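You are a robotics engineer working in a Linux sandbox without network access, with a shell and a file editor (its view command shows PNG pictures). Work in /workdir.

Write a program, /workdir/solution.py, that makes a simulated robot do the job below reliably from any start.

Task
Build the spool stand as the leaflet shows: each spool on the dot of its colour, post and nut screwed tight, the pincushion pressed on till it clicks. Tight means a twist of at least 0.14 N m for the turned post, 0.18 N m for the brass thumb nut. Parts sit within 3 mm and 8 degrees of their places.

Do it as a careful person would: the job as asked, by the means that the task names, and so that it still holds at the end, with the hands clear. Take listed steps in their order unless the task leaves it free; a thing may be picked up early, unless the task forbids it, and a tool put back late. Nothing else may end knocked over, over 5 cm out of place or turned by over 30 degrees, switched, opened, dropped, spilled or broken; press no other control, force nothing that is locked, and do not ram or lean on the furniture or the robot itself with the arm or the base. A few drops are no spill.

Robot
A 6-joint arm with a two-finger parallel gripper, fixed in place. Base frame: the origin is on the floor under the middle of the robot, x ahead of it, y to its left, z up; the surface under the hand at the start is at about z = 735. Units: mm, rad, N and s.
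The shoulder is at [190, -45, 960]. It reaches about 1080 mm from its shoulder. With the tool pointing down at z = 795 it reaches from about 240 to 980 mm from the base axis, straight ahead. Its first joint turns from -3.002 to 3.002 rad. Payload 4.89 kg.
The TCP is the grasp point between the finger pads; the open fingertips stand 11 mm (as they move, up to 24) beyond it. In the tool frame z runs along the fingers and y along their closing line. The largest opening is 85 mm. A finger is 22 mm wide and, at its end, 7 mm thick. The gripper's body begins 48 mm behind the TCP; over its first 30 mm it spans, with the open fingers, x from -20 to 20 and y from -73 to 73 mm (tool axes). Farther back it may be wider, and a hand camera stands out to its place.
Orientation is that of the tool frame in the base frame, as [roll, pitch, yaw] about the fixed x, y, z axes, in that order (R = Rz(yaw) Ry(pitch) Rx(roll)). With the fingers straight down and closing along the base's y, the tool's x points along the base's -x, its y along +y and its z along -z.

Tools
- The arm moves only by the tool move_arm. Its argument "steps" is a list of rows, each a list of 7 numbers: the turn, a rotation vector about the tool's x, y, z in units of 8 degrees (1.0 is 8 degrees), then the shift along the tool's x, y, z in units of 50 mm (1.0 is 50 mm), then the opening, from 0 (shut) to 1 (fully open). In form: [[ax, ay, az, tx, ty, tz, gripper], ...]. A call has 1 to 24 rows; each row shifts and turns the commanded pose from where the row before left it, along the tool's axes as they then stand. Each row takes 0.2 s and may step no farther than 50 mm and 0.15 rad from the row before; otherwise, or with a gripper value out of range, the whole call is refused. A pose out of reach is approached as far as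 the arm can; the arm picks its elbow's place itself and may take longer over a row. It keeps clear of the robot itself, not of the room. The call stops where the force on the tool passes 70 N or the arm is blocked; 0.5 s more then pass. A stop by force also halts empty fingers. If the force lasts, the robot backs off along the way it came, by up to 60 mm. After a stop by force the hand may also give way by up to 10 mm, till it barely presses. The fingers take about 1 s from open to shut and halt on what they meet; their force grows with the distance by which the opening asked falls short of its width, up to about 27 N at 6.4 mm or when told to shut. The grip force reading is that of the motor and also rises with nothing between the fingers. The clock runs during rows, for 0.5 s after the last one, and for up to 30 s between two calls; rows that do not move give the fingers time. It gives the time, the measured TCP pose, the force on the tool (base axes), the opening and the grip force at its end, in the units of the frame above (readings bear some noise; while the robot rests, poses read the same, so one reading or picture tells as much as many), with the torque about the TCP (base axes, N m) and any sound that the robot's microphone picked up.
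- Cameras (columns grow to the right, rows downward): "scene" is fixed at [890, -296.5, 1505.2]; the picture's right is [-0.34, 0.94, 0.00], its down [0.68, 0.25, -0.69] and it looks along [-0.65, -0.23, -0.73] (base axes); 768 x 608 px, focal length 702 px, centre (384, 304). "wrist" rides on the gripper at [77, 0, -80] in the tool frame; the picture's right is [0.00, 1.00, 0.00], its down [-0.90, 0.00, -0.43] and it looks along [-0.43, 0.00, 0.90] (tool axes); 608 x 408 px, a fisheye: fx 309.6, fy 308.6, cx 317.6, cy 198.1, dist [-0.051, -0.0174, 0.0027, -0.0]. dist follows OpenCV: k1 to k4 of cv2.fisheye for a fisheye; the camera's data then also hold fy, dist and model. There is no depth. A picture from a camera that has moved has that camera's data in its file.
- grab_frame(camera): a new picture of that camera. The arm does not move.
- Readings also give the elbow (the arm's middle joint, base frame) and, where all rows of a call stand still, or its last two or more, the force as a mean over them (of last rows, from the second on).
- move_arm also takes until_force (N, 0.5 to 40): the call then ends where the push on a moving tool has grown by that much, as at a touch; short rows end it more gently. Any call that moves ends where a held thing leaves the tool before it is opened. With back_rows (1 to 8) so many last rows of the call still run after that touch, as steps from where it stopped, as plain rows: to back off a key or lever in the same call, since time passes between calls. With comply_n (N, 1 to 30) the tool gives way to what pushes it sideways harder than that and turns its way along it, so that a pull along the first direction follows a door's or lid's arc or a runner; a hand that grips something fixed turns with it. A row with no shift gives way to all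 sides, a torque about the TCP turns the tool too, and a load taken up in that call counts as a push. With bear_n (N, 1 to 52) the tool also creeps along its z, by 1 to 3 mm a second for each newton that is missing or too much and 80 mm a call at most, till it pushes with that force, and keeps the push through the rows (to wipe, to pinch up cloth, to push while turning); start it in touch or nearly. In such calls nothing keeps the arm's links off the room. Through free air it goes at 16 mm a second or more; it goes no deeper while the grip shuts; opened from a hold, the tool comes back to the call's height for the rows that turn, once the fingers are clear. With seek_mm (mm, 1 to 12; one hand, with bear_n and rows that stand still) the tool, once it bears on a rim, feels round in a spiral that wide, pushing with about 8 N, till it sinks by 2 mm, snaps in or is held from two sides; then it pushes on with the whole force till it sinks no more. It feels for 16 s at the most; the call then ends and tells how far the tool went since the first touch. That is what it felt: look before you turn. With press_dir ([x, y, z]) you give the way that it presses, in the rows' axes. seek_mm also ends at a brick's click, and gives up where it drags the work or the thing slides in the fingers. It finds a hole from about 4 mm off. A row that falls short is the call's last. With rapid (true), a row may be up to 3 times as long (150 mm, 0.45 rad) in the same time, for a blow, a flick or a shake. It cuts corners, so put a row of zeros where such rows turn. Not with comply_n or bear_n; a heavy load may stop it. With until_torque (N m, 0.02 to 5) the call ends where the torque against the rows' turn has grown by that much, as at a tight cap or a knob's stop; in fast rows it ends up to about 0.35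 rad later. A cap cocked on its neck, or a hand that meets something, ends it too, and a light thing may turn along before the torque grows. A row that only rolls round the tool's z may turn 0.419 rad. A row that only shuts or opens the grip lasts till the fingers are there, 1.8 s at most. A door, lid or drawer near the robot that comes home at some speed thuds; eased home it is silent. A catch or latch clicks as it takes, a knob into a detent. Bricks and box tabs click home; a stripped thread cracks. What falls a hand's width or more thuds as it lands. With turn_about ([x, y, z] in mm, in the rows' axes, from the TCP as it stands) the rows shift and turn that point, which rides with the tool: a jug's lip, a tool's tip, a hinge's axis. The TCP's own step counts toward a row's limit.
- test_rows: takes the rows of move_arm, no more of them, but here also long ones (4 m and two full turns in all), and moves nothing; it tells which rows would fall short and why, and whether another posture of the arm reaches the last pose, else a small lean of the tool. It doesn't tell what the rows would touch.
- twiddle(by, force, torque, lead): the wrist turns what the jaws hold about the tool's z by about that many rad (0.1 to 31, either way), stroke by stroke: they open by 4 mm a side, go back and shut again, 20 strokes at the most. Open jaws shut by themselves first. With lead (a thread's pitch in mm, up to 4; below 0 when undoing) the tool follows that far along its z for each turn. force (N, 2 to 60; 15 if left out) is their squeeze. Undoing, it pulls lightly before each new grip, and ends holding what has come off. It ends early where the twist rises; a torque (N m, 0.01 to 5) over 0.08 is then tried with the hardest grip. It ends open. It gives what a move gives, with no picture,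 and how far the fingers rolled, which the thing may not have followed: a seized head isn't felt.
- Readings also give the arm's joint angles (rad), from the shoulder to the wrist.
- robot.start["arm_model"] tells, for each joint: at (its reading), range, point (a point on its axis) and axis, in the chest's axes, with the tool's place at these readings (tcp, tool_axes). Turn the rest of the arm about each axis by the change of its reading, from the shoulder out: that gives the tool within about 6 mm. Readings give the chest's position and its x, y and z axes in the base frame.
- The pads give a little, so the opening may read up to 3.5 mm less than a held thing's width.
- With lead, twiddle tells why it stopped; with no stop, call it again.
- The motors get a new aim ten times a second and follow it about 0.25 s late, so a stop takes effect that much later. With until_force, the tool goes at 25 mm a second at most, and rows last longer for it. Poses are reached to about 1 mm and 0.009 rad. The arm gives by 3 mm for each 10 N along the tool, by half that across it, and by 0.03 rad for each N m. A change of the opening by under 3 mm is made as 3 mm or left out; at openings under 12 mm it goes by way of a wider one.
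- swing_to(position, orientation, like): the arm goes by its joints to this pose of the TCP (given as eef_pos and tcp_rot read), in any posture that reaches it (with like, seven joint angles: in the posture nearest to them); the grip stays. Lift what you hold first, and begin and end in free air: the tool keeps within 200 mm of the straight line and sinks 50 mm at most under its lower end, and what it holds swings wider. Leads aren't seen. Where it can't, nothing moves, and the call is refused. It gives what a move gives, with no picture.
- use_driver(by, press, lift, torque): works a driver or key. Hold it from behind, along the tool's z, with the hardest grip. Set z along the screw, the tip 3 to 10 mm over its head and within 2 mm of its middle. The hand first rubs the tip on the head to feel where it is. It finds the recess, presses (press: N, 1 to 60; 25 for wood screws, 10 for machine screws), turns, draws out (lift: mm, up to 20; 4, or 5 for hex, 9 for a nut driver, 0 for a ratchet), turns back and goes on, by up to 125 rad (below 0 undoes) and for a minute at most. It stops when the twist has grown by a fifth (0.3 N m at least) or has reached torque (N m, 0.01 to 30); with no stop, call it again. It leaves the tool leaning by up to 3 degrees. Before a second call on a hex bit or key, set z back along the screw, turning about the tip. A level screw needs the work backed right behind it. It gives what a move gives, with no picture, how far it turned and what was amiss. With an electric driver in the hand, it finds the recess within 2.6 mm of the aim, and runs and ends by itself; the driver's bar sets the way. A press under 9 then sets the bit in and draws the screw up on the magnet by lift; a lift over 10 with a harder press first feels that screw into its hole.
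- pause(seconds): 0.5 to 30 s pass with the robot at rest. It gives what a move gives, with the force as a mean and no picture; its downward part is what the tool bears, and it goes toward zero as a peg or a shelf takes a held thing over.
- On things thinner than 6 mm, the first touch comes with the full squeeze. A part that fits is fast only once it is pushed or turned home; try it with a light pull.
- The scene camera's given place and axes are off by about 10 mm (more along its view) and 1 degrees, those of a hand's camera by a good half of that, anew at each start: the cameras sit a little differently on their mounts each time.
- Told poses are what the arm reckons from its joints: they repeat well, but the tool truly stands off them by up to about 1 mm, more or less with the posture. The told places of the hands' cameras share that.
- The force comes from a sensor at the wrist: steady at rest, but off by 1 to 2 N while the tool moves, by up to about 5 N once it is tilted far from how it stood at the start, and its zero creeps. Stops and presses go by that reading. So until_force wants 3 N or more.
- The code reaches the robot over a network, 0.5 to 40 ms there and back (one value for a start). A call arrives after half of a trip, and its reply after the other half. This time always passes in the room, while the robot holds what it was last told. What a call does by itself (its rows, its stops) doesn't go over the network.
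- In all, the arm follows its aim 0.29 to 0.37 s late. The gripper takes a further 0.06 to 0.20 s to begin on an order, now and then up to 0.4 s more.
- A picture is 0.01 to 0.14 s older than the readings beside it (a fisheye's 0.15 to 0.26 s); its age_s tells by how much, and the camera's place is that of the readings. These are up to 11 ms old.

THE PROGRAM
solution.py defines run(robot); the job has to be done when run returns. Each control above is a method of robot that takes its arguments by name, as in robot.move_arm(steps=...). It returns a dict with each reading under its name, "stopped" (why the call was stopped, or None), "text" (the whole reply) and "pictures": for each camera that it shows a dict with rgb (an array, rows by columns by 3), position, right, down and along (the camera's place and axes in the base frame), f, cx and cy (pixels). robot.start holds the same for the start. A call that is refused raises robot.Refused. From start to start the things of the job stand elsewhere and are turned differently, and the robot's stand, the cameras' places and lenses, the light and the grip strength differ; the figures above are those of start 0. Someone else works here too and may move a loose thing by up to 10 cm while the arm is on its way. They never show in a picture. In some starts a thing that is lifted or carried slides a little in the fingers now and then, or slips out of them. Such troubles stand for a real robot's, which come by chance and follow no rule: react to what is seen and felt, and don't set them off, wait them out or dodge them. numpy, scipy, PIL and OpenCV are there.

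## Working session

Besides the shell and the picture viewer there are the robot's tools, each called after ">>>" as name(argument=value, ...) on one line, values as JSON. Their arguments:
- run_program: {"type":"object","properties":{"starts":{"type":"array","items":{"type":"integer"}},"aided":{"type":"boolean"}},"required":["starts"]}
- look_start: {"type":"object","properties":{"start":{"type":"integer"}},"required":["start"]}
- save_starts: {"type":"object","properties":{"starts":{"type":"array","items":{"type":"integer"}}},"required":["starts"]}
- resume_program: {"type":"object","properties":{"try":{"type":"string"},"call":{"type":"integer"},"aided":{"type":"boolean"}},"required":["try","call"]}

Start 0 reads:
time_s: 0.0
eef_pos: [16.6, -530.3, 1041.0]
tcp_rot: [3.138, -0.009, -3.138]
force: [0.0, 0.0, 0.0]
torque: [0.0, 0.0, 0.0]
gripper_width: 85.1
grasp_force: 0.1
joint angles: [-1.902, 0.087, 0.0, 1.744, 1.829, 1.581, -1.906]
elbow: [54.9, -37.1, 1382.9]
chest position: [0.1, 0.1, 960.2]
chest axes: [[1.0, 0.0, 0.0], [0.0, 1.0, 0.0], [0.0, 0.0, 1.0]]
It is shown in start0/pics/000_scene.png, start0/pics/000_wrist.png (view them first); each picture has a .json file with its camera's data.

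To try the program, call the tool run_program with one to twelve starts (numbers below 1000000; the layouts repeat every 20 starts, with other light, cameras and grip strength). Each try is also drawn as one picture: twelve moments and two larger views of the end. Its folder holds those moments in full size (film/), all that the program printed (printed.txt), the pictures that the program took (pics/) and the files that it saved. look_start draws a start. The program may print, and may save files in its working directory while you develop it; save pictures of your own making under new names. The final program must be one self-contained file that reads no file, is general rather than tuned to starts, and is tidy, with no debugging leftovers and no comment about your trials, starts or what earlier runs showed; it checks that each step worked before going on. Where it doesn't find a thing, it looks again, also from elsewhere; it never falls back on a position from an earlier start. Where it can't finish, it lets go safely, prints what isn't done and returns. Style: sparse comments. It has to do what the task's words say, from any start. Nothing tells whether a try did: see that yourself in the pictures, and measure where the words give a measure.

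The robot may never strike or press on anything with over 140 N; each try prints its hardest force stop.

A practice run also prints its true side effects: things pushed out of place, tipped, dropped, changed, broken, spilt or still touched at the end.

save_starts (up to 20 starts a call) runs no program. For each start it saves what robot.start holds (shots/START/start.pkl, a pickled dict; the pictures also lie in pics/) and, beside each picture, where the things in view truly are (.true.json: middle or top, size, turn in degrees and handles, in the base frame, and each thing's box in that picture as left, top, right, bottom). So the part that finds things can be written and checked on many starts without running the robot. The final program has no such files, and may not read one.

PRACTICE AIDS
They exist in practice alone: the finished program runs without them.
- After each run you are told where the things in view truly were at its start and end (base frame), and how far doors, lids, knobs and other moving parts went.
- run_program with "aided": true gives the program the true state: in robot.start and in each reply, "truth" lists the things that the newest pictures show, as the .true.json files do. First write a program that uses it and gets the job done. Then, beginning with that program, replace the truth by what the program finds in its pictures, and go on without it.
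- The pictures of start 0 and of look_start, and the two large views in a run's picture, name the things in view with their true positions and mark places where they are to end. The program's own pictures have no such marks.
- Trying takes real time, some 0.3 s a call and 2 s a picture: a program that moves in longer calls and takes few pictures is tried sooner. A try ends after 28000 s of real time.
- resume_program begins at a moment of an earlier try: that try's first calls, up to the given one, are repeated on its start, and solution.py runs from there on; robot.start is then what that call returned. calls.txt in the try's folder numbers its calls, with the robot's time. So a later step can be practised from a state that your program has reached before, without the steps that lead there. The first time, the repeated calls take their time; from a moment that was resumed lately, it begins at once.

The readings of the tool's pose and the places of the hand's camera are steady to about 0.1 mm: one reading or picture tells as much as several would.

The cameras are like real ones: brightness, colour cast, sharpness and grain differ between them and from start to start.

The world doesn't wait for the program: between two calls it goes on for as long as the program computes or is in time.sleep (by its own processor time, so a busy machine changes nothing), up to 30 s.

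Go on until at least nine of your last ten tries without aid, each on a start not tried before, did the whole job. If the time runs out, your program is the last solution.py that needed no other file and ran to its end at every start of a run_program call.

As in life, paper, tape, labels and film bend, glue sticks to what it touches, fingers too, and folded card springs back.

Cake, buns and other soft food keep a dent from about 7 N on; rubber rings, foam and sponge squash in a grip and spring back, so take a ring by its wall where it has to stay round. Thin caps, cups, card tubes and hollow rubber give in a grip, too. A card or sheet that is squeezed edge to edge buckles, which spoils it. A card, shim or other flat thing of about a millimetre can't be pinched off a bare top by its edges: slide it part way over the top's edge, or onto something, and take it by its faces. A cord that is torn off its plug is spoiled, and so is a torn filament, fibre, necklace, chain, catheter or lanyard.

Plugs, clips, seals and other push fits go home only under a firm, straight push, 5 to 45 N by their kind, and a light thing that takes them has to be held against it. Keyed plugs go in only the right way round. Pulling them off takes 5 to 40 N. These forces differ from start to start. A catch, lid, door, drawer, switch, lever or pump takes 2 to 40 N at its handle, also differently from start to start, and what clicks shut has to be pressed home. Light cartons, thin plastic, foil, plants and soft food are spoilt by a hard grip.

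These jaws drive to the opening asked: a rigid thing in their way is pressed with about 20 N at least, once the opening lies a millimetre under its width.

```bash
cd /workdir; ls -laR . | head -50; cat start0/pics/*.json; nproc; free -g; python3 -V; pip list 2>/dev/null
```

```text
.:
total 16
drwxr-xr-x  4 agent agent 4096 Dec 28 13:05 .
drwxr-xr-x 22 root  root  4096 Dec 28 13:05 ..
drwxr-xr-x  2 agent agent 4096 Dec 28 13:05 pics
drwxr-xr-x  3 agent agent 4096 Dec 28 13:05 start0

./pics:
total 8
drwxr-xr-x 2 agent agent 4096 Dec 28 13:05 .
drwxr-xr-x 4 agent agent 4096 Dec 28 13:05 ..

./start0:
total 12
drwxr-xr-x 3 agent agent 4096 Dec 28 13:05 .
drwxr-xr-x 4 agent agent 4096 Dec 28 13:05 ..
drwxr-xr-x 2 agent agent 4096 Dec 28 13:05 pics

./start0/pics:
total 1204
drwxr-xr-x 2 agent agent   4096 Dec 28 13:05 .
drwxr-xr-x 3 agent agent   4096 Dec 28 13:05 ..
-rw-r--r-- 1 agent agent    194 Jan  1  1970 000_scene.json
-rw-r--r-- 1 agent agent 837766 Jan  1  1970 000_scene.png
-rw-r--r-- 1 agent agent    267 Jan  1  1970 000_wrist.json
-rw-r--r-- 1 agent agent 376347 Jan  1  1970 000_wrist.png
{"position": [890.0, -296.5, 1505.2], "right": [-0.339, 0.9408, 0.0], "down": [0.6839, 0.2465, -0.6866], "along": [-0.646, -0.2328, -0.727], "f": 701.5, "cx": 384.0, "cy": 304.0, "age_s": 0.053}{"position": [-58.6, -531.3, 1120.6], "right": [-0.0042, 1.0, 0.0041], "down": [0.9067, 0.0021, 0.4216], "along": [0.4216, 0.0055, -0.9067], "f": 309.6, "cx": 317.6, "cy": 198.1, "fy": 308.6, "dist": [-0.051, -0.0174, 0.0027, -0.0], "model": "fisheye", "age_s": 0.18}2
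               total        used        free      shared  buff/cache   available
Mem:               3           0           3           0           0           3
Swap:              0           0           0
Python 3.13.15
```

View /workdir/start0/pics/000_scene.png

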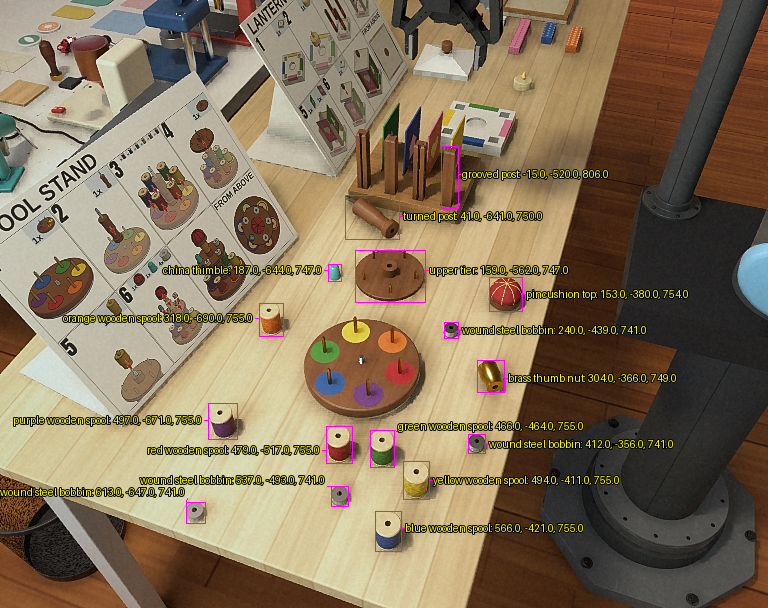

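View /workdir/start0/pics/000_wrist.png

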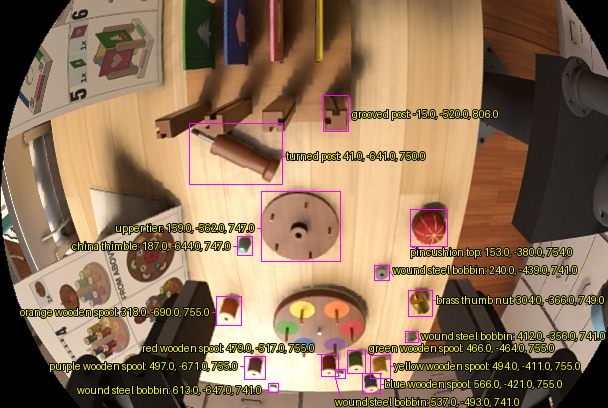

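>>> save_starts(starts=[0,1,2,3,4,5,6,7,8,9,10,11,12,13,14,15,16,17,18,19])

```text
shots/0: start.pkl, pics/000_scene.true.json, pics/000_wrist.true.json
shots/1: start.pkl, pics/000_scene.true.json, pics/000_wrist.true.json
shots/2: start.pkl, pics/000_scene.true.json, pics/000_wrist.true.json
shots/3: start.pkl, pics/000_scene.true.json, pics/000_wrist.true.json
shots/4: start.pkl, pics/000_scene.true.json, pics/000_wrist.true.json
shots/5: start.pkl, pics/000_scene.true.json, pics/000_wrist.true.json
shots/6: start.pkl, pics/000_scene.true.json, pics/000_wrist.true.json
shots/7: start.pkl, pics/000_scene.true.json, pics/000_wrist.true.json
shots/8: start.pkl, pics/000_scene.true.json, pics/000_wrist.true.json
shots/9: start.pkl, pics/000_scene.true.json, pics/000_wrist.true.json
shots/10: start.pkl, pics/000_scene.true.json, pics/000_wrist.true.json
shots/11: start.pkl, pics/000_scene.true.json, pics/000_wrist.true.json
shots/12: start.pkl, pics/000_scene.true.json, pics/000_wrist.true.json
shots/13: start.pkl, pics/000_scene.true.json, pics/000_wrist.true.json
shots/14: start.pkl, pics/000_scene.true.json, pics/000_wrist.true.json
shots/15: start.pkl, pics/000_scene.true.json, pics/000_wrist.true.json
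shots/16: start.pkl, pics/000_scene.true.json, pics/000_wrist.true.json
shots/17: start.pkl, pics/000_scene.true.json, pics/000_wrist.true.json
shots/18: start.pkl, pics/000_scene.true.json, pics/000_wrist.true.json
shots/19: start.pkl, pics/000_scene.true.json, pics/000_wrist.true.json
```

>>> look_start(start=1)

```text
time_s: 0.0
eef_pos: [389.5, -417.2, 1007.5]
tcp_rot: [3.141, 0.0, -3.14]
force: [0.0, 0.0, 0.0]
torque: [0.0, 0.0, 0.0]
gripper_width: 85.2
grasp_force: 0.0
joint angles: [-1.157, 0.108, 0.0, 1.81, 1.918, 1.571, -1.159]
elbow: [84.9, -38.8, 1383.1]
chest position: [-0.0, -0.2, 960.1]
chest axes: [[1.0, 0.0, 0.0], [0.0, 1.0, 0.0], [0.0, 0.0, 1.0]]
pictures: runs/002_start1/pics/000_scene.png, runs/002_start1/pics/000_wrist.png
```

View /workdir/runs/002_start1/pics/000_scene.png

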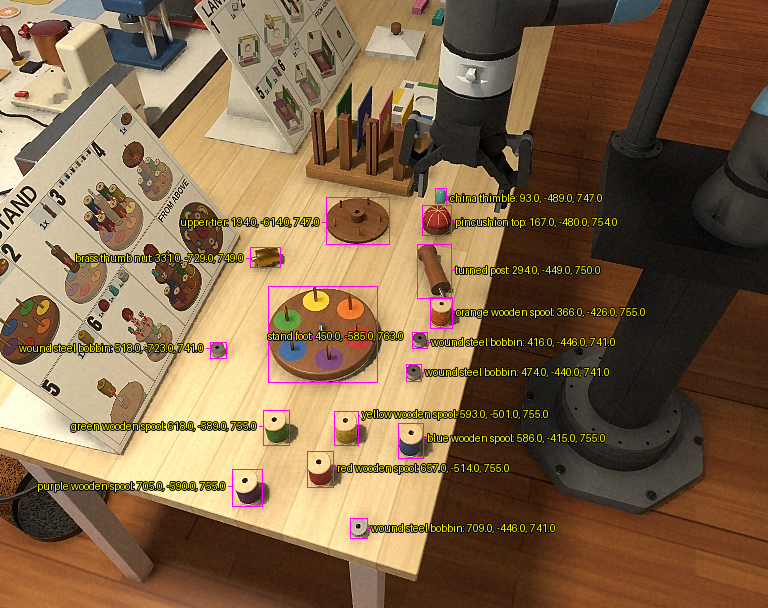

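```bash
cd /workdir; ls shots/0 shots/0/pics; cat shots/0/pics/000_scene.true.json; python3 -c "
import pickle
d=pickle.load(open('shots/0/start.pkl','rb'))
for k,v in d.items():
    if k!='pictures': print(k,v)
for c,p in d['pictures'].items():
    print(c,{k:(v if k!='rgb' else v.shape) for k,v in p.items()})
import cv2,scipy,numpy; print(cv2.__version__,scipy.__version__,numpy.__version__)
"; python3 -c "import matplotlib"; python3 -c "import sklearn"; python3 -c "import torch"; which gcc g++ cc
```

```text
shots/0:
pics
start.pkl

shots/0/pics:
000_scene.json
000_scene.png
000_scene.true.json
000_wrist.json
000_wrist.png
000_wrist.true.json
{"time_s": 0.0, "things": [{"name": "red wooden spool", "centre": [479.0, -517.0, 755.0], "size": [30.0, 29.0, 40.0], "yaw": 24.0, "tilt": 0, "foot_top_z": [735.0, 775.0], "box": [326, 426, 352, 463]}, {"name": "orange wooden spool", "centre": [318.0, -690.0, 755.0], "size": [30.0, 29.0, 40.0], "yaw": 39.0, "tilt": 0, "foot_top_z": [735.0, 775.0], "box": [259, 303, 283, 336]}, {"name": "yellow wooden spool", "centre": [494.0, -411.0, 755.0], "size": [30.0, 29.0, 40.0], "yaw": 90.0, "tilt": 0, "foot_top_z": [735.0, 775.0], "box": [403, 461, 429, 499]}, {"name": "green wooden spool", "centre": [466.0, -464.0, 755.0], "size": [30.0, 29.0, 40.0], "yaw": 6.0, "tilt": 0, "foot_top_z": [735.0, 775.0], "box": [370, 430, 394, 467]}, {"name": "blue wooden spool", "centre": [566.0, -421.0, 755.0], "size": [30.0, 29.0, 40.0], "yaw": 162.0, "tilt": 0, "foot_top_z": [735.0, 775.0], "box": [375, 511, 401, 551]}, {"name": "purple wooden spool", "centre": [497.0, -671.0, 755.0], "size": [30.0, 29.0, 40.0], "yaw": 86.0, "tilt": 0, "foot_top_z": [735.0, 775.0], "box": [208, 403, 237, 439]}, {"name": "upper tier", "centre": [159.0, -562.0, 747.0], "size":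 [110.0, 110.0, 25.0], "yaw": -177.0, "tilt": 0, "foot_top_z": [735.0, 760.0], "box": [355, 250, 425, 302]}, {"name": "wound steel bobbin", "centre": [613.0, -647.0, 741.0], "size": [21.0, 20.0, 12.0], "yaw": 156.0, "tilt": 0, "foot_top_z": [735.0, 747.0], "box": [186, 502, 205, 523]}, {"name": "wound steel bobbin", "centre": [412.0, -356.0, 741.0], "size": [21.0, 20.0, 12.0], "yaw": -22.0, "tilt": 0, "foot_top_z": [735.0, 747.0], "box": [468, 434, 485, 453]}, {"name": "wound steel bobbin", "centre": [240.0, -439.0, 741.0], "size": [21.0, 20.0, 12.0], "yaw": -104.0, "tilt": 0, "foot_top_z": [735.0, 747.0], "box": [444, 322, 458, 338]}, {"name": "wound steel bobbin", "centre": [537.0, -493.0, 741.0], "size": [21.0, 20.0, 12.0], "yaw": 101.0, "tilt": 0, "foot_top_z": [735.0, 747.0], "box": [331, 486, 348, 506]}, {"name": "china thimble", "centre": [187.0, -644.0, 747.0], "size": [18.0, 18.0, 24.0], "yaw": 92.0, "tilt": 0, "foot_top_z": [735.0, 758.0], "box": [328, 264, 341, 281]}, {"name": "turned post", "centre": [41.0, -641.0, 750.0], "size": [32.0, 30.0, 121.0], "yaw": -29.0, "tilt": 90, "foot_top_z": [735.0, 765.0], "box": [345, 195, 399, 239]}, {"name": "brass thumb nut", "centre": [304.0, -366.0, 749.0], "size": [28.0, 28.0, 46.0], "yaw": 32.0, "tilt": 90, "foot_top_z": [735.0, 763.0], "box": [477, 360, 504, 392]}, {"name": "pincushion top", "centre": [153.0, -380.0, 754.0], "size": [48.0, 48.0, 39.0], "yaw": -91.0, "tilt": 0, "foot_top_z": [735.0, 774.0], "box": [489, 277, 522, 311]}, {"name": "grooved post", "centre": [-15.0, -520.0, 806.0], "size": [18.0, 18.0, 126.0], "yaw": 180.0, "tilt": 0, "foot_top_z": [743.0, 869.0], "box": [441, 146, 458, 208]}]}stopped None
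text time_s: 0.0
eef_pos: [16.6, -530.3, 1041.0]
tcp_rot: [3.138, -0.009, -3.138]
force: [0.0, 0.0, 0.0]
torque: [0.0, 0.0, 0.0]
gripper_width: 85.1
grasp_force: 0.1
joint angles: [-1.902, 0.087, 0.0, 1.744, 1.829, 1.581, -1.906]
elbow: [54.9, -37.1, 1382.9]
chest position: [0.1, 0.1, 960.2]
chest axes: [[1.0, 0.0, 0.0], [0.0, 1.0, 0.0], [0.0, 0.0, 1.0]]
time_s 0.0
eef_pos [16.6, -530.3, 1041.0]
tcp_rot [3.138, -0.009, -3.138]
force [0.0, 0.0, 0.0]
torque [0.0, 0.0, 0.0]
gripper_width 85.1
grasp_force 0.1
joint angles [-1.902, 0.087, 0.0, 1.744, 1.829, 1.581, -1.906]
elbow [54.9, -37.1, 1382.9]
chest position [0.1, 0.1, 960.2]
chest axes [[1.0, 0.0, 0.0], [0.0, 1.0, 0.0], [0.0, 0.0, 1.0]]
arm_model {'at': [-1.90223, 0.08639, 0.0, 1.74323, 1.82928, 1.58057, -1.9059], 'range': [[-2.96706, 2.96706], [-1.65806, 1.95477], [0.0, 0.0], [0.03491, 2.86234], [-1.15192, 4.76475], [-2.96706, 2.96706], [-3.05433, 3.05433]], 'point': [[60.0, 0.0, 0.0], [190.5, -44.9, 0.0], [190.5, -44.9, 0.0], [54.7, -37.0, 423.4], [-68.6, -395.3, 323.1], [51.5, -436.6, 323.1], [18.1, -530.8, 223.0]], 'axis': [[0.0, 0.0, 1.0], [0.9456, -0.3253, 0.0], [0.0, 0.0, 0.0], [0.9456, -0.3253, 0.0], [-0.9456, 0.3253, 0.0], [0.3253, 0.9456, 0.0005], [-0.009, 0.0036, -1.0]], 'slides': [False, False, False, False, False, False, False], 'tcp': [16.8, -530.3, 81.0], 'tool_axes': [[-1.0, -0.0037, 0.009], [-0.0036, 1.0, 0.0036], [-0.009, 0.0036, -1.0]]}
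scene {'position': array([ 890. , -296.5, 1505.2]), 'right': array([-0.339 ,  0.9408,  0.    ]), 'down': array([ 0.6839,  0.2465, -0.6866]), 'along': array([-0.646 , -0.2328, -0.727 ]), 'f': 701.5, 'cx': 384.0, 'cy': 304.0, 'age_s': 0.053, 'rgb': (608, 768, 3)}
wrist {'position': array([ -58.6, -531.3, 1120.6]), 'right': array([-0.0042,  1.    ,  0.0041]), 'down': array([0.9067, 0.0021, 0.4216]), 'along': array([ 0.4216,  0.0055, -0.9067]), 'f': 309.6, 'cx': 317.6, 'cy': 198.1, 'fy': 308.6, 'dist': array([-0.051 , -0.0174,  0.0027, -0.    ]), 'model': 'fisheye', 'age_s': 0.18, 'rgb': (408, 608, 3)}
4.12.0 1.16.1 2.3.5Traceback (most recent call last):
  File "<string>", line 1, in <module>
    import matplotlib
ModuleNotFoundError: No module named 'matplotlib'
Traceback (most recent call last):
  File "<string>", line 1, in <module>
    import sklearn
ModuleNotFoundError: No module named 'sklearn'
Traceback (most recent call last):
  File "<string>", line 1, in <module>
    import torch
ModuleNotFoundError: No module named 'torch'
which: no gcc in (/usr/local/sbin:/usr/local/bin:/usr/sbin:/usr/bin:/sbin:/bin)
which: no g++ in (/usr/local/sbin:/usr/local/bin:/usr/sbin:/usr/bin:/sbin:/bin)
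which: no cc in (/usr/local/sbin:/usr/local/bin:/usr/sbin:/usr/bin:/sbin:/bin)
```

```bash
cd /workdir; mkdir -p dev; cat > dev/mont.py <<'E'
import pickle,cv2,numpy as np,json
for g in range(5):
    ims=[]
    for s in range(g*4,g*4+4):
        d=pickle.load(open(f'shots/{s}/start.pkl','rb'))
        im=d['pictures']['scene']['rgb'][:,:,::-1].copy()
        cv2.putText(im,str(s),(10,30),0,1,(0,255,0),2)
        ims.append(im)
    cv2.imwrite(f'dev/m{g}.png',np.vstack([np.hstack(ims[:2]),np.hstack(ims[2:])]))
for s in range(20):
    d=pickle.load(open(f'shots/{s}/start.pkl','rb'))
    print(s,d['eef_pos'],d['tcp_rot'],d['joint angles'],d['chest position'],d['pictures']['scene']['position'],d['pictures']['scene']['f'],d['pictures']['wrist']['f'],d['pictures']['wrist']['cx'],d['pictures']['wrist']['cy'])
    th={}
    for c in ('scene','wrist'):
        for t in json.load(open(f'shots/{s}/pics/000_{c}.true.json'))['things']:
            th[(t['name'],tuple(t['centre']))]=t
    print('   ','; '.join(f"{k[0].split()[0] if 'spool' in k[0] else k[0].split()[-1]} {int(k[1][0])},{int(k[1][1])},{int(k[1][2])}"+(f" y{t['yaw']:.0f}t{t['tilt']}" if t['tilt'] or 'foot' in k[0] else '') for k,t in th.items()))
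E
python3 dev/mont.py
```

```text
0 [16.6, -530.3, 1041.0] [3.138, -0.009, -3.138] [-1.902, 0.087, 0.0, 1.744, 1.829, 1.581, -1.906] [0.1, 0.1, 960.2] [ 890.  -296.5 1505.2] 701.5 309.6 317.6 198.1
    red 479,-517,755; orange 318,-690,755; yellow 494,-411,755; green 466,-464,755; blue 566,-421,755; purple 497,-671,755; tier 159,-562,747; bobbin 613,-647,741; bobbin 412,-356,741; bobbin 240,-439,741; bobbin 537,-493,741; thimble 187,-644,747; post 41,-641,750 y-29t90; nut 304,-366,749 y32t90; top 153,-380,754; post -15,-520,806
1 [389.5, -417.2, 1007.5] [3.141, 0.0, -3.14] [-1.157, 0.108, 0.0, 1.81, 1.918, 1.571, -1.159] [-0.0, -0.2, 960.1] [ 968.8 -350.8 1509.3] 644.5 309.6 317.6 198.1
    red 657,-514,755; orange 366,-426,755; yellow 593,-501,755; green 618,-589,755; blue 586,-415,755; purple 705,-590,755; tier 194,-614,747; bobbin 474,-440,741; bobbin 709,-446,741; bobbin 416,-446,741; bobbin 518,-723,741; thimble 93,-489,747; post 294,-449,750 y120t90; nut 331,-729,749 y125t90; top 167,-480,754; foot 450,-585,763 y180t0
2 [431.2, -187.7, 1059.0] [3.142, 0.0, 3.141] [-0.796, -0.216, 0.0, 1.977, 1.761, 1.573, -0.796] [-0.0, -0.0, 959.9] [ 918.6 -135.4 1443.8] 774.5 309.6 317.6 198.1
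    red 449,-504,755; orange 527,-669,755; yellow 535,-594,755; green 449,-359,755; blue 292,-693,755; purple 478,-606,755; tier 141,-432,747; bobbin 393,-413,741; bobbin 386,-369,741; bobbin 473,-670,741; bobbin 513,-778,741; thimble 347,-655,747; post 109,-665,750 y180t90; nut 175,-619,749 y-132t90; top 256,-394,754
3 [-87.5, -770.9, 1027.7] [3.141, 0.0, 3.142] [-1.932, 0.724, 0.0, 0.867, 1.592, 1.571, -1.932] [-0.1, -0.0, 959.7] [1052.9  249.  1511. ] 835.2 309.6 317.6 198.1
    red 454,-614,755; orange 247,-319,755; yellow 491,-483,755; green 433,-396,755; blue 430,-458,755; purple 416,-557,755; tier 123,-520,747; bobbin 337,-339,741; bobbin 421,-343,741; bobbin 285,-360,741; bobbin 390,-300,741; thimble 128,-404,747; post 230,-656,750 y61t90; nut 12,-315,749 y125t90; top 91,-322,754; post -65,-620,806
4 [231.9, -475.5, 1070.9] [3.142, 0.0, 3.142] [-1.492, 0.005, 0.0, 1.751, 1.758, 1.571, -1.492] [-0.1, -0.2, 960.0] [ 876.4 -232.1 1536.9] 691.2 309.6 317.6 198.1
    red 567,-501,755; orange 591,-292,755; yellow 650,-462,755; green 629,-528,755; blue 424,-369,755; purple 380,-659,755; tier 150,-396,747; bobbin 438,-638,741; bobbin 651,-382,741; bobbin 576,-434,741; bobbin 547,-352,741; thimble 191,-559,747; post 346,-302,750 y28t90; nut 284,-508,749 y-37t90; top 265,-324,754; post 35,-470,806
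5 [431.6, -388.8, 1008.8] [-3.14, 0.0, -3.14] [-1.059, 0.12, 0.0, 1.791, 1.913, 1.571, -1.061] [0.0, -0.0, 960.0] [ 788.9 -247.6 1581.2] 673.1 309.6 317.6 198.1
    red 290,-712,755; orange 591,-671,755; yellow 564,-473,755; green 664,-610,755; blue 663,-401,755; purple 531,-704,755; tier 283,-563,747; bobbin 612,-780,741; bobbin 572,-545,741; bobbin 624,-491,741; bobbin 440,-467,741; thimble 472,-744,747; post 154,-584,750 y-133t90; nut 196,-745,749 y93t90; top 296,-452,754; foot 450,-585,763 y180t0
6 [410.2, -235.8, 995.0] [3.14, 0.002, -3.141] [-0.916, -0.154, 0.0, 2.096, 1.944, 1.569, -0.916] [0.1, 0.1, 960.1] [ 904.3   76.6 1322.3] 779.2 309.6 317.6 198.1
    red 424,-371,755; orange 558,-381,755; yellow 532,-464,755; green 618,-410,755; blue 541,-592,755; purple 431,-641,755; tier 237,-528,747; bobbin 636,-550,741; bobbin 351,-341,741; bobbin 642,-661,741; bobbin 624,-505,741; thimble 240,-301,747; post 207,-399,750 y-121t90; nut 126,-563,749 y-142t90; top 209,-637,754; foot 400,-485,763 y180t0
7 [369.0, -278.7, 1029.2] [3.141, 0.0, 3.141] [-1.061, -0.197, 0.0, 2.04, 1.843, 1.571, -1.061] [-0.1, -0.1, 960.0] [1140.8  109.9 1672. ] 835.2 309.6 317.6 198.1
    red 585,-410,755; orange 529,-435,755; yellow 636,-754,755; green 579,-585,755; blue 625,-340,755; purple 347,-324,755; tier 156,-540,747; bobbin 443,-319,741; bobbin 514,-626,741; bobbin 454,-377,741; bobbin 549,-496,741; thimble 532,-376,747; post 161,-368,750 y176t90; nut 266,-349,749 y-162t90; top 167,-673,754; foot 400,-485,763 y180t0
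8 [316.7, -383.2, 1023.1] [3.142, 0.002, 3.142] [-1.276, -0.077, 0.0, 1.955, 1.88, 1.569, -1.276] [0.0, -0.1, 959.8] [ 849.4 -311.2 1508.4] 686.3 309.6 317.6 198.1
    red 322,-596,755; orange 498,-429,755; yellow 609,-592,755; green 556,-717,755; blue 577,-485,755; purple 688,-535,755; tier 209,-587,747; bobbin 397,-448,741; bobbin 310,-526,741; bobbin 645,-657,741; bobbin 559,-611,741; thimble 397,-721,747; post 236,-710,750 y3t90; nut 335,-673,749 y105t90; top 218,-464,754; foot 450,-585,763 y180t0
9 [172.9, -573.0, 1003.2] [3.14, 0.0, 3.141] [-1.607, 0.234, 0.0, 1.67, 1.902, 1.571, -1.607] [0.0, -0.1, 960.0] [1071.9 -220.7 1478.2] 788.8 309.6 317.6 198.1
    red 565,-468,755; orange 429,-472,755; yellow 503,-746,755; green 706,-566,755; blue 689,-507,755; purple 745,-668,755; tier 315,-590,747; bobbin 358,-427,741; bobbin 617,-678,741; bobbin 609,-401,741; bobbin 684,-723,741; thimble 481,-472,747; post 195,-727,750 y161t90; nut 351,-495,749 y-174t90; top 173,-445,754; post 135,-570,806
10 [445.7, -440.1, 1086.5] [-3.142, 0.0, 3.141] [-1.082, 0.192, 0.0, 1.503, 1.695, 1.571, -1.082] [0.1, 0.0, 959.9] [ 948.  -224.  1422.8] 782.3 309.6 317.6 198.1
    red 535,-414,755; orange 518,-513,755; yellow 496,-319,755; green 468,-419,755; blue 513,-647,755; purple 317,-607,755; tier 156,-495,747; bobbin 372,-355,741; bobbin 594,-534,741; bobbin 268,-358,741; bobbin 313,-335,741; thimble 39,-552,747; post 138,-646,750 y-11t90; nut 178,-341,749 y153t90; top 96,-373,754; foot 350,-485,763 y180t0
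11 [219.6, -452.9, 1077.2] [-3.142, 0.002, -3.142] [-1.517, -0.059, 0.0, 1.798, 1.738, 1.569, -1.517] [-0.0, -0.1, 960.2] [ 881.2 -177.3 1598.6] 816.0 309.6 317.6 198.1
    red 652,-724,755; orange 630,-525,755; yellow 527,-750,755; green 605,-629,755; blue 364,-762,755; purple 437,-483,755; tier 237,-620,747; bobbin 686,-648,741; bobbin 565,-564,741; bobbin 607,-435,741; bobbin 644,-793,741; thimble 199,-775,747; post 167,-840,750 y101t90; nut 286,-755,749 y-156t90; top 226,-493,754; post 85,-620,806
12 [458.9, -371.8, 1086.9] [3.141, 0.0, 3.141] [-0.998, 0.094, 0.0, 1.614, 1.71, 1.571, -0.998] [-0.0, -0.1, 959.9] [ 830.1   46.1 1459.5] 721.3 309.6 317.6 198.1
    red 686,-389,755; orange 560,-524,755; yellow 651,-624,755; green 404,-396,755; blue 550,-376,755; purple 590,-602,755; tier 197,-482,747; bobbin 662,-453,741; bobbin 462,-354,741; bobbin 624,-380,741; bobbin 708,-343,741; thimble 577,-464,747; post 290,-625,750 y153t90; nut 452,-677,749 y6t90; top 338,-356,754; foot 450,-535,763 y180t0
13 [459.6, -385.6, 1082.8] [3.141, 0.002, -3.14] [-1.012, 0.12, 0.0, 1.597, 1.717, 1.569, -1.012] [0.1, 0.0, 960.0] [1132.8  -54.8 1658.6] 835.2 309.6 317.6 198.1
    red 594,-543,755; orange 418,-693,755; yellow 442,-426,755; green 540,-484,755; blue 651,-540,755; purple 644,-684,755; tier 182,-559,747; bobbin 666,-459,741; bobbin 521,-713,741; bobbin 618,-610,741; bobbin 523,-619,741; thimble 296,-655,747; post 147,-706,750 y-47t90; nut 30,-460,749 y163t90; top 217,-417,754; foot 400,-535,763 y180t0
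14 [449.3, -319.4, 1058.7] [-3.14, -0.002, -3.14] [-0.955, 0.005, 0.0, 1.782, 1.789, 1.573, -0.956] [0.0, -0.1, 960.1] [1039.2 -187.  1443.4] 662.1 309.6 317.6 198.1
    red 492,-314,755; orange 463,-622,755; yellow 569,-535,755; green 663,-410,755; blue 665,-317,755; purple 567,-420,755; tier 206,-517,747; bobbin 688,-608,741; bobbin 679,-506,741; bobbin 623,-579,741; bobbin 558,-607,741; thimble 425,-356,747; post 306,-652,750 y98t90; nut 101,-395,749 y-149t90; top 329,-360,754; foot 450,-485,763 y180t0
15 [153.2, -562.8, 1030.5] [-3.14, 0.0, -3.141] [-1.644, 0.182, 0.0, 1.663, 1.845, 1.571, -1.644] [-0.0, 0.1, 960.1] [ 887.2 -313.6 1519.2] 772.2 309.6 317.6 198.1
    red 432,-462,755; orange 489,-570,755; yellow 304,-759,755; green 227,-726,755; blue 531,-511,755; purple 506,-705,755; tier 110,-582,747; bobbin 431,-662,741; bobbin 212,-447,741; bobbin 363,-700,741; bobbin 408,-574,741; thimble 319,-429,747; post 18,-807,750 y159t90; nut 148,-716,749 y80t90; top 122,-425,754; post -65,-570,806
16 [478.0, -163.7, 1049.9] [-3.142, 0.0, 3.141] [-0.677, -0.126, 0.0, 1.927, 1.801, 1.571, -0.677] [0.2, 0.2, 960.0] [1022.8  -84.4 1508.6] 675.6 309.6 317.6 198.1
    red 678,-555,755; orange 593,-582,755; yellow 669,-471,755; green 601,-493,755; blue 655,-351,755; purple 313,-566,755; tier 200,-536,747; bobbin 536,-358,741; bobbin 651,-302,741; bobbin 706,-339,741; bobbin 610,-359,741; thimble 134,-393,747; post 469,-328,750 y-159t90; nut 220,-322,749 y-2t90; top 591,-296,754; foot 450,-485,763 y180t0
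17 [483.2, -403.0, 977.6] [-3.141, 0.0, -3.141] [-0.993, 0.255, 0.0, 1.712, 1.967, 1.571, -0.993] [-0.0, 0.1, 960.0] [-297.6 -194.2 1456.9] 800.7 309.6 317.6 198.1
    red 464,-498,755; orange 555,-492,755; yellow 227,-659,755; green 350,-407,755; blue 489,-754,755; purple 347,-473,755; tier 108,-585,747; bobbin 420,-441,741; bobbin 497,-568,741; bobbin 239,-534,741; bobbin 477,-402,741; thimble 331,-768,747; post 491,-642,750 y145t90; nut 92,-790,749 y71t90; top 174,-437,754; foot 350,-585,763 y180t0
18 [481.4, -314.6, 1000.5] [3.142, 0.0, -3.141] [-0.899, 0.099, 0.0, 1.838, 1.937, 1.571, -0.899] [-0.1, 0.0, 960.1] [-264.8 -354.6 1534.4] 729.3 309.6 317.6 198.1
    red 549,-468,755; orange 375,-743,755; yellow 566,-720,755; green 122,-584,755; blue 443,-683,755; purple 423,-501,755; tier 58,-488,747; bobbin 451,-436,741; bobbin 384,-449,741; bobbin 497,-683,741; bobbin 149,-490,741; thimble 557,-409,747; post 110,-703,750 y7t90; nut 302,-752,749 y-107t90; top 27,-721,754; foot 300,-585,763 y180t0
19 [182.2, -405.1, 994.4] [3.142, -0.002, -3.14] [-1.599, -0.15, 0.0, 2.096, 1.946, 1.573, -1.6] [-0.0, -0.2, 960.0] [ 923.5  -21.4 1901.2] 835.2 309.6 317.6 198.1
    red 529,-543,755; orange 496,-486,755; yellow 587,-540,755; green 325,-368,755; blue 537,-661,755; purple 403,-727,755; tier 183,-488,747; bobbin 385,-396,741; bobbin 246,-578,741; bobbin 521,-394,741; bobbin 614,-442,741; thimble 562,-395,747; post 256,-703,750 y71t90; nut 26,-720,749 y-7t90; top 63,-407,754; post -15,-520,806
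```

View /workdir/dev/m0.png

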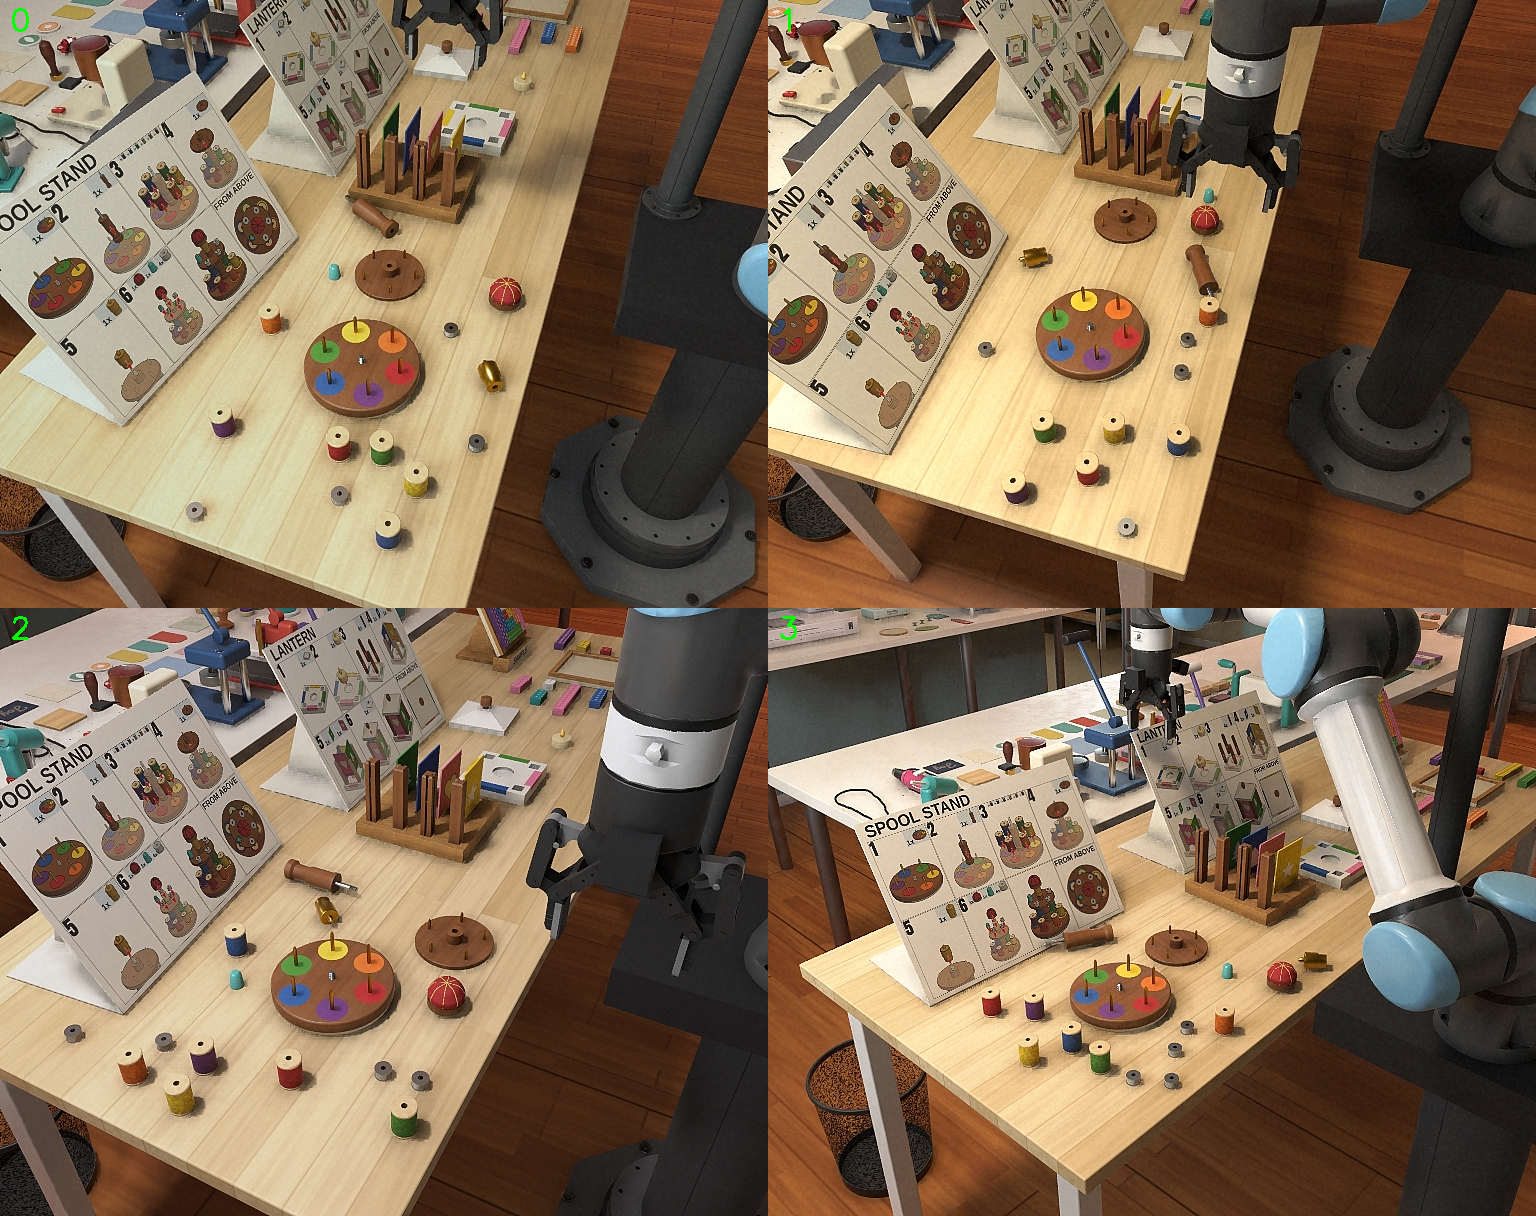

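View /workdir/dev/m4.png

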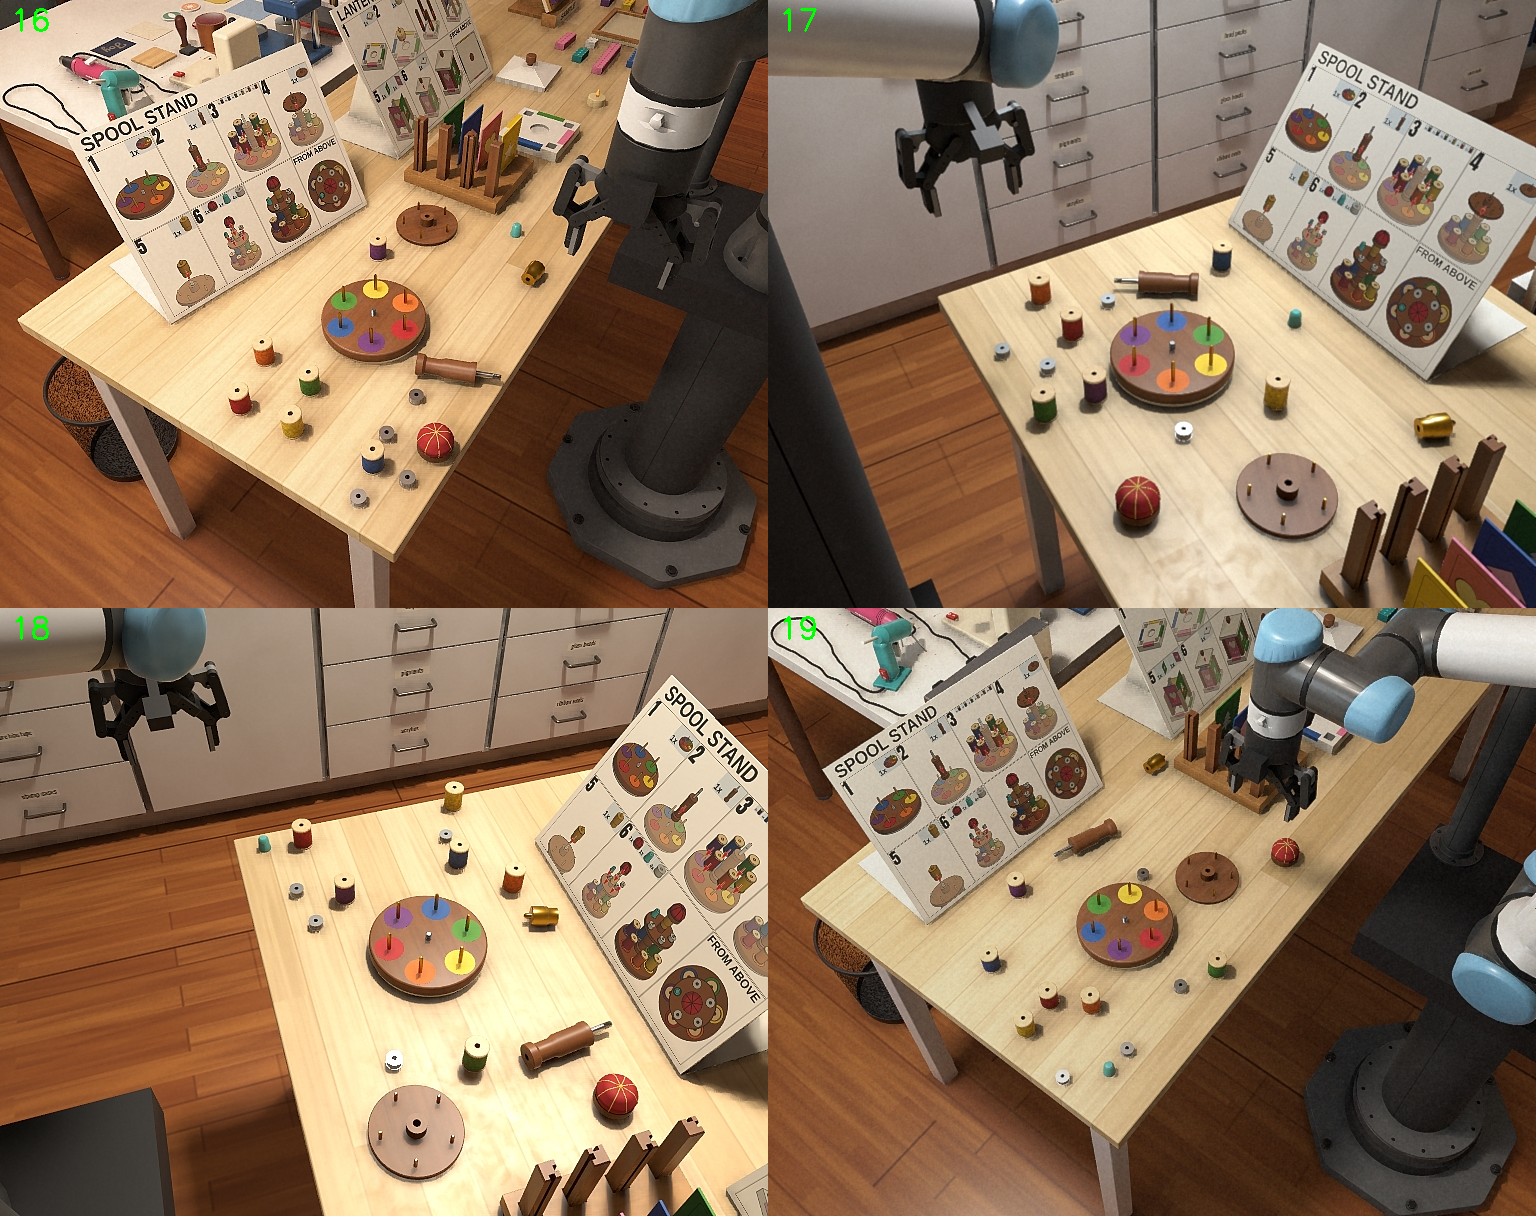

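View /workdir/dev/m1.png

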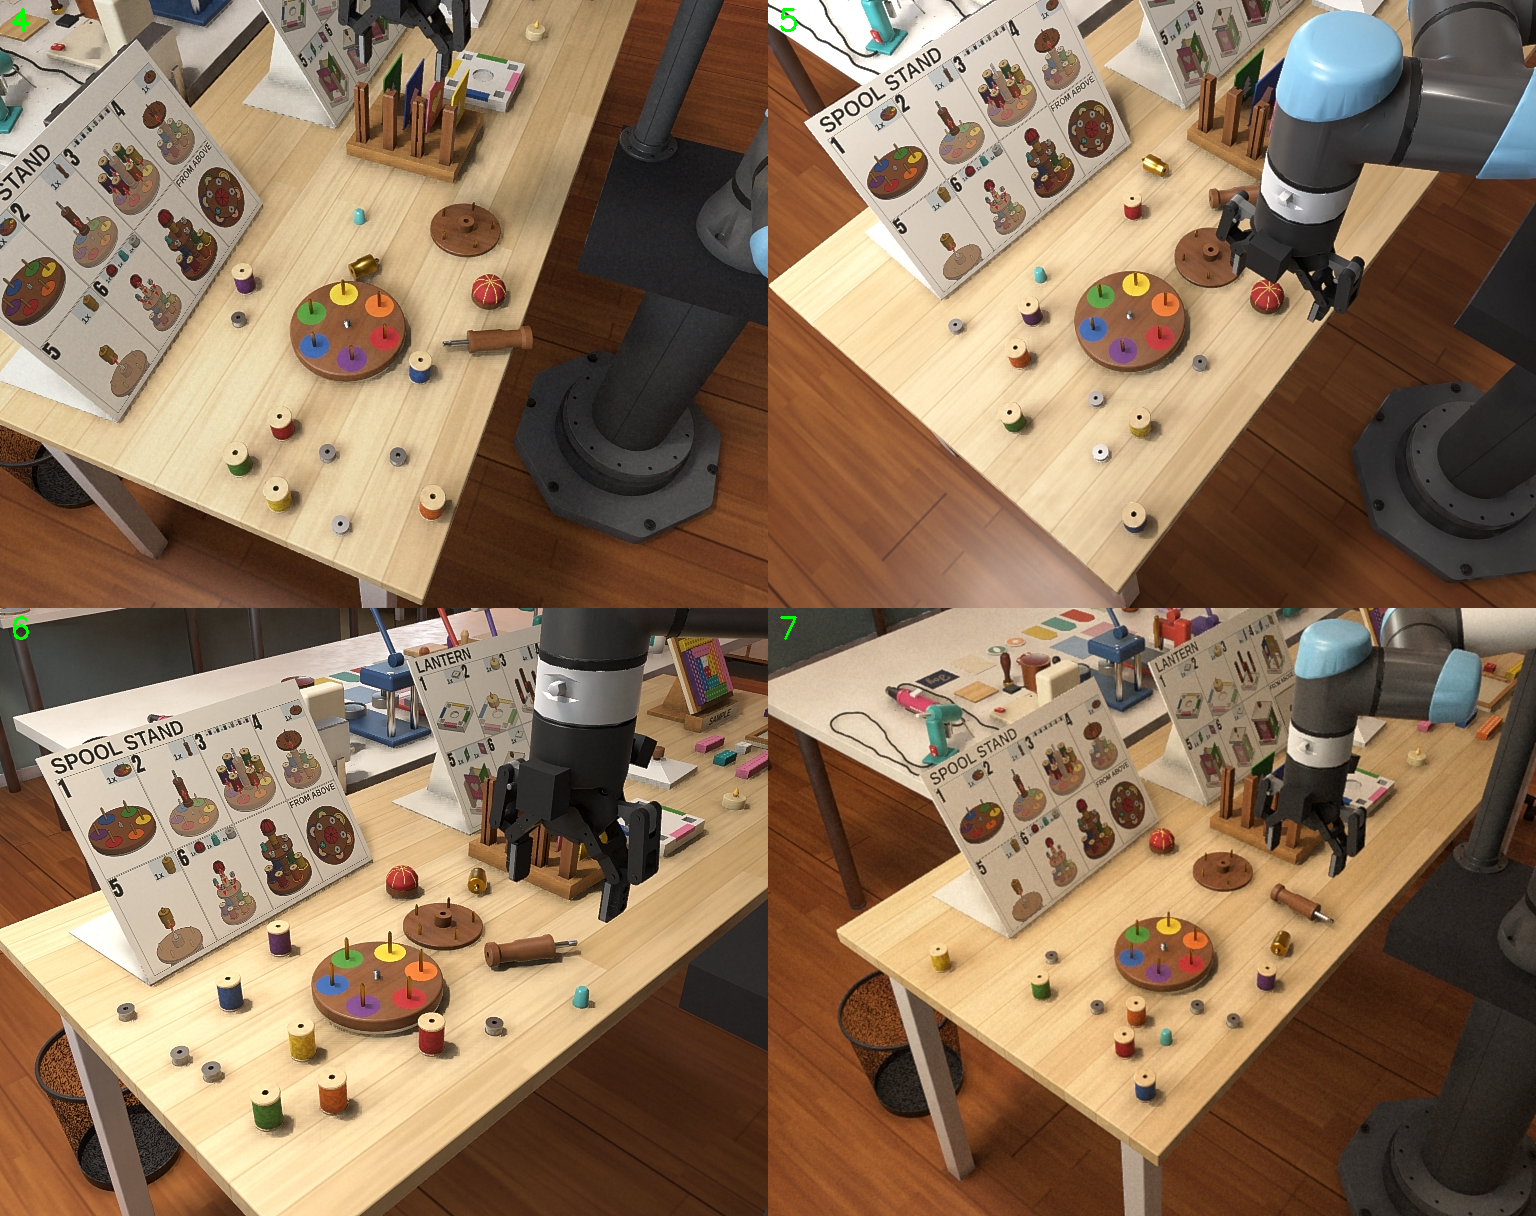

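```bash
cd /workdir; cat > dev/base.py <<'E'
import numpy as np, cv2, pickle, time
from scipy.spatial.transform import Rotation as Rot
def rotm(rpy): return Rot.from_euler('xyz',rpy).as_matrix()
def rpy(R): return Rot.from_matrix(R).as_euler('xyz').tolist()
def Rz(a): return Rot.from_rotvec([0,0,a]).as_matrix()
def Ry(a): return Rot.from_rotvec([0,a,0]).as_matrix()
def Rx(a): return Rot.from_rotvec([a,0,0]).as_matrix()
DOWN=np.diag([-1.,1,-1])
U=np.radians(8)
class Arm:
    def __init__(s,robot):
        s.r=robot; s.last=robot.start; s.sync(); s.g=1.0
    def sync(s):
        s.p=np.array(s.last['eef_pos'],float); s.R=rotm(s.last['tcp_rot'])
    def rows(s,p,R,step=45,ang=0.14,g=None):
        if g is not None: s.g=g
        p=np.array(p,float)
        rv=Rot.from_matrix(s.R.T@R).as_rotvec()
        n=int(max(1,np.ceil(np.linalg.norm(p-s.p)/step),np.ceil(np.linalg.norm(rv)/ang)))
        out=[];Rc=s.R
        for i in range(n):
            out.append([*(rv/n/U),*(Rc.T@(p-s.p)/n/50),s.g])
            Rc=Rc@Rot.from_rotvec(rv/n).as_matrix()
        s.p=p;s.R=R
        return [[float(v) for v in r] for r in out]
    def run(s,rows,**k):
        for i in range(0,len(rows),24):
            s.last=s.r.move_arm(steps=rows[i:i+24],**k)
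            if s.last['stopped']:
                print('stopped',s.last['stopped']); s.sync(); break
        return s.last
    def go(s,p,R=None,step=45,ang=0.14,g=None,**k):
        return s.run(s.rows(p,s.R if R is None else R,step,ang,g),**k)
    def cam_at(s,target,R,dist):
        along=R@np.array([-0.43,0,0.903])
        return np.array(target)-dist*along-R@np.array([77,0,-80.])
E
python3 - <<'E'
import pickle,numpy as np
d=pickle.load(open('/workdir/shots/0/start.pkl','rb'));c=d['pictures']['scene']
for u,v in [(125,425),(298,240),(20,372),(410,608),(0,470),(631,0),(348,192),(462,222)]:
    r=c['along']+c['right']*(u-c['cx'])/c['f']+c['down']*(v-c['cy'])/c['f']
    print((u,v),c['position']+r*(735-c['position'][2])/r[2])
E
cat dev/base.py > solution.py; cat >> solution.py <<'E'
def run(robot):
    a=Arm(robot)
    r=a.go([300,-500,1041],DOWN)
    print(r['text'],list(r.keys()),list(r.get('pictures',{}).keys()))
    r=a.go([300,-500,1041],Rz(-np.pi/2)@DOWN)
    print(r['text'])
    r=robot.grab_frame(camera='wrist'); print(r['text'],list(r.keys()))
    R=Rz(-np.pi/2)@DOWN@Ry(-0.3)
    r=a.go([350,-660,940],R); print(r['text'])
    r=robot.grab_frame(camera='wrist')
    r=robot.grab_frame(camera='scene')
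E
```

```text
(125, 425) [ 522.97544886 -786.29259412  735.        ]
(298, 240) [ 116.9302269  -726.17105498  735.        ]
(20, 372) [ 498.08160181 -973.05931823  735.        ]
(410, 608) [ 617.72253793 -364.99057046  735.        ]
(0, 470) [ 631.44363753 -893.50828215  735.        ]
(631, 0) [-1014.14594212  -311.50087637   735.        ]
(348, 192) [ -30.42047106 -696.25445639  735.        ]
(462, 222) [ -19.40882705 -483.47746224  735.        ]
```

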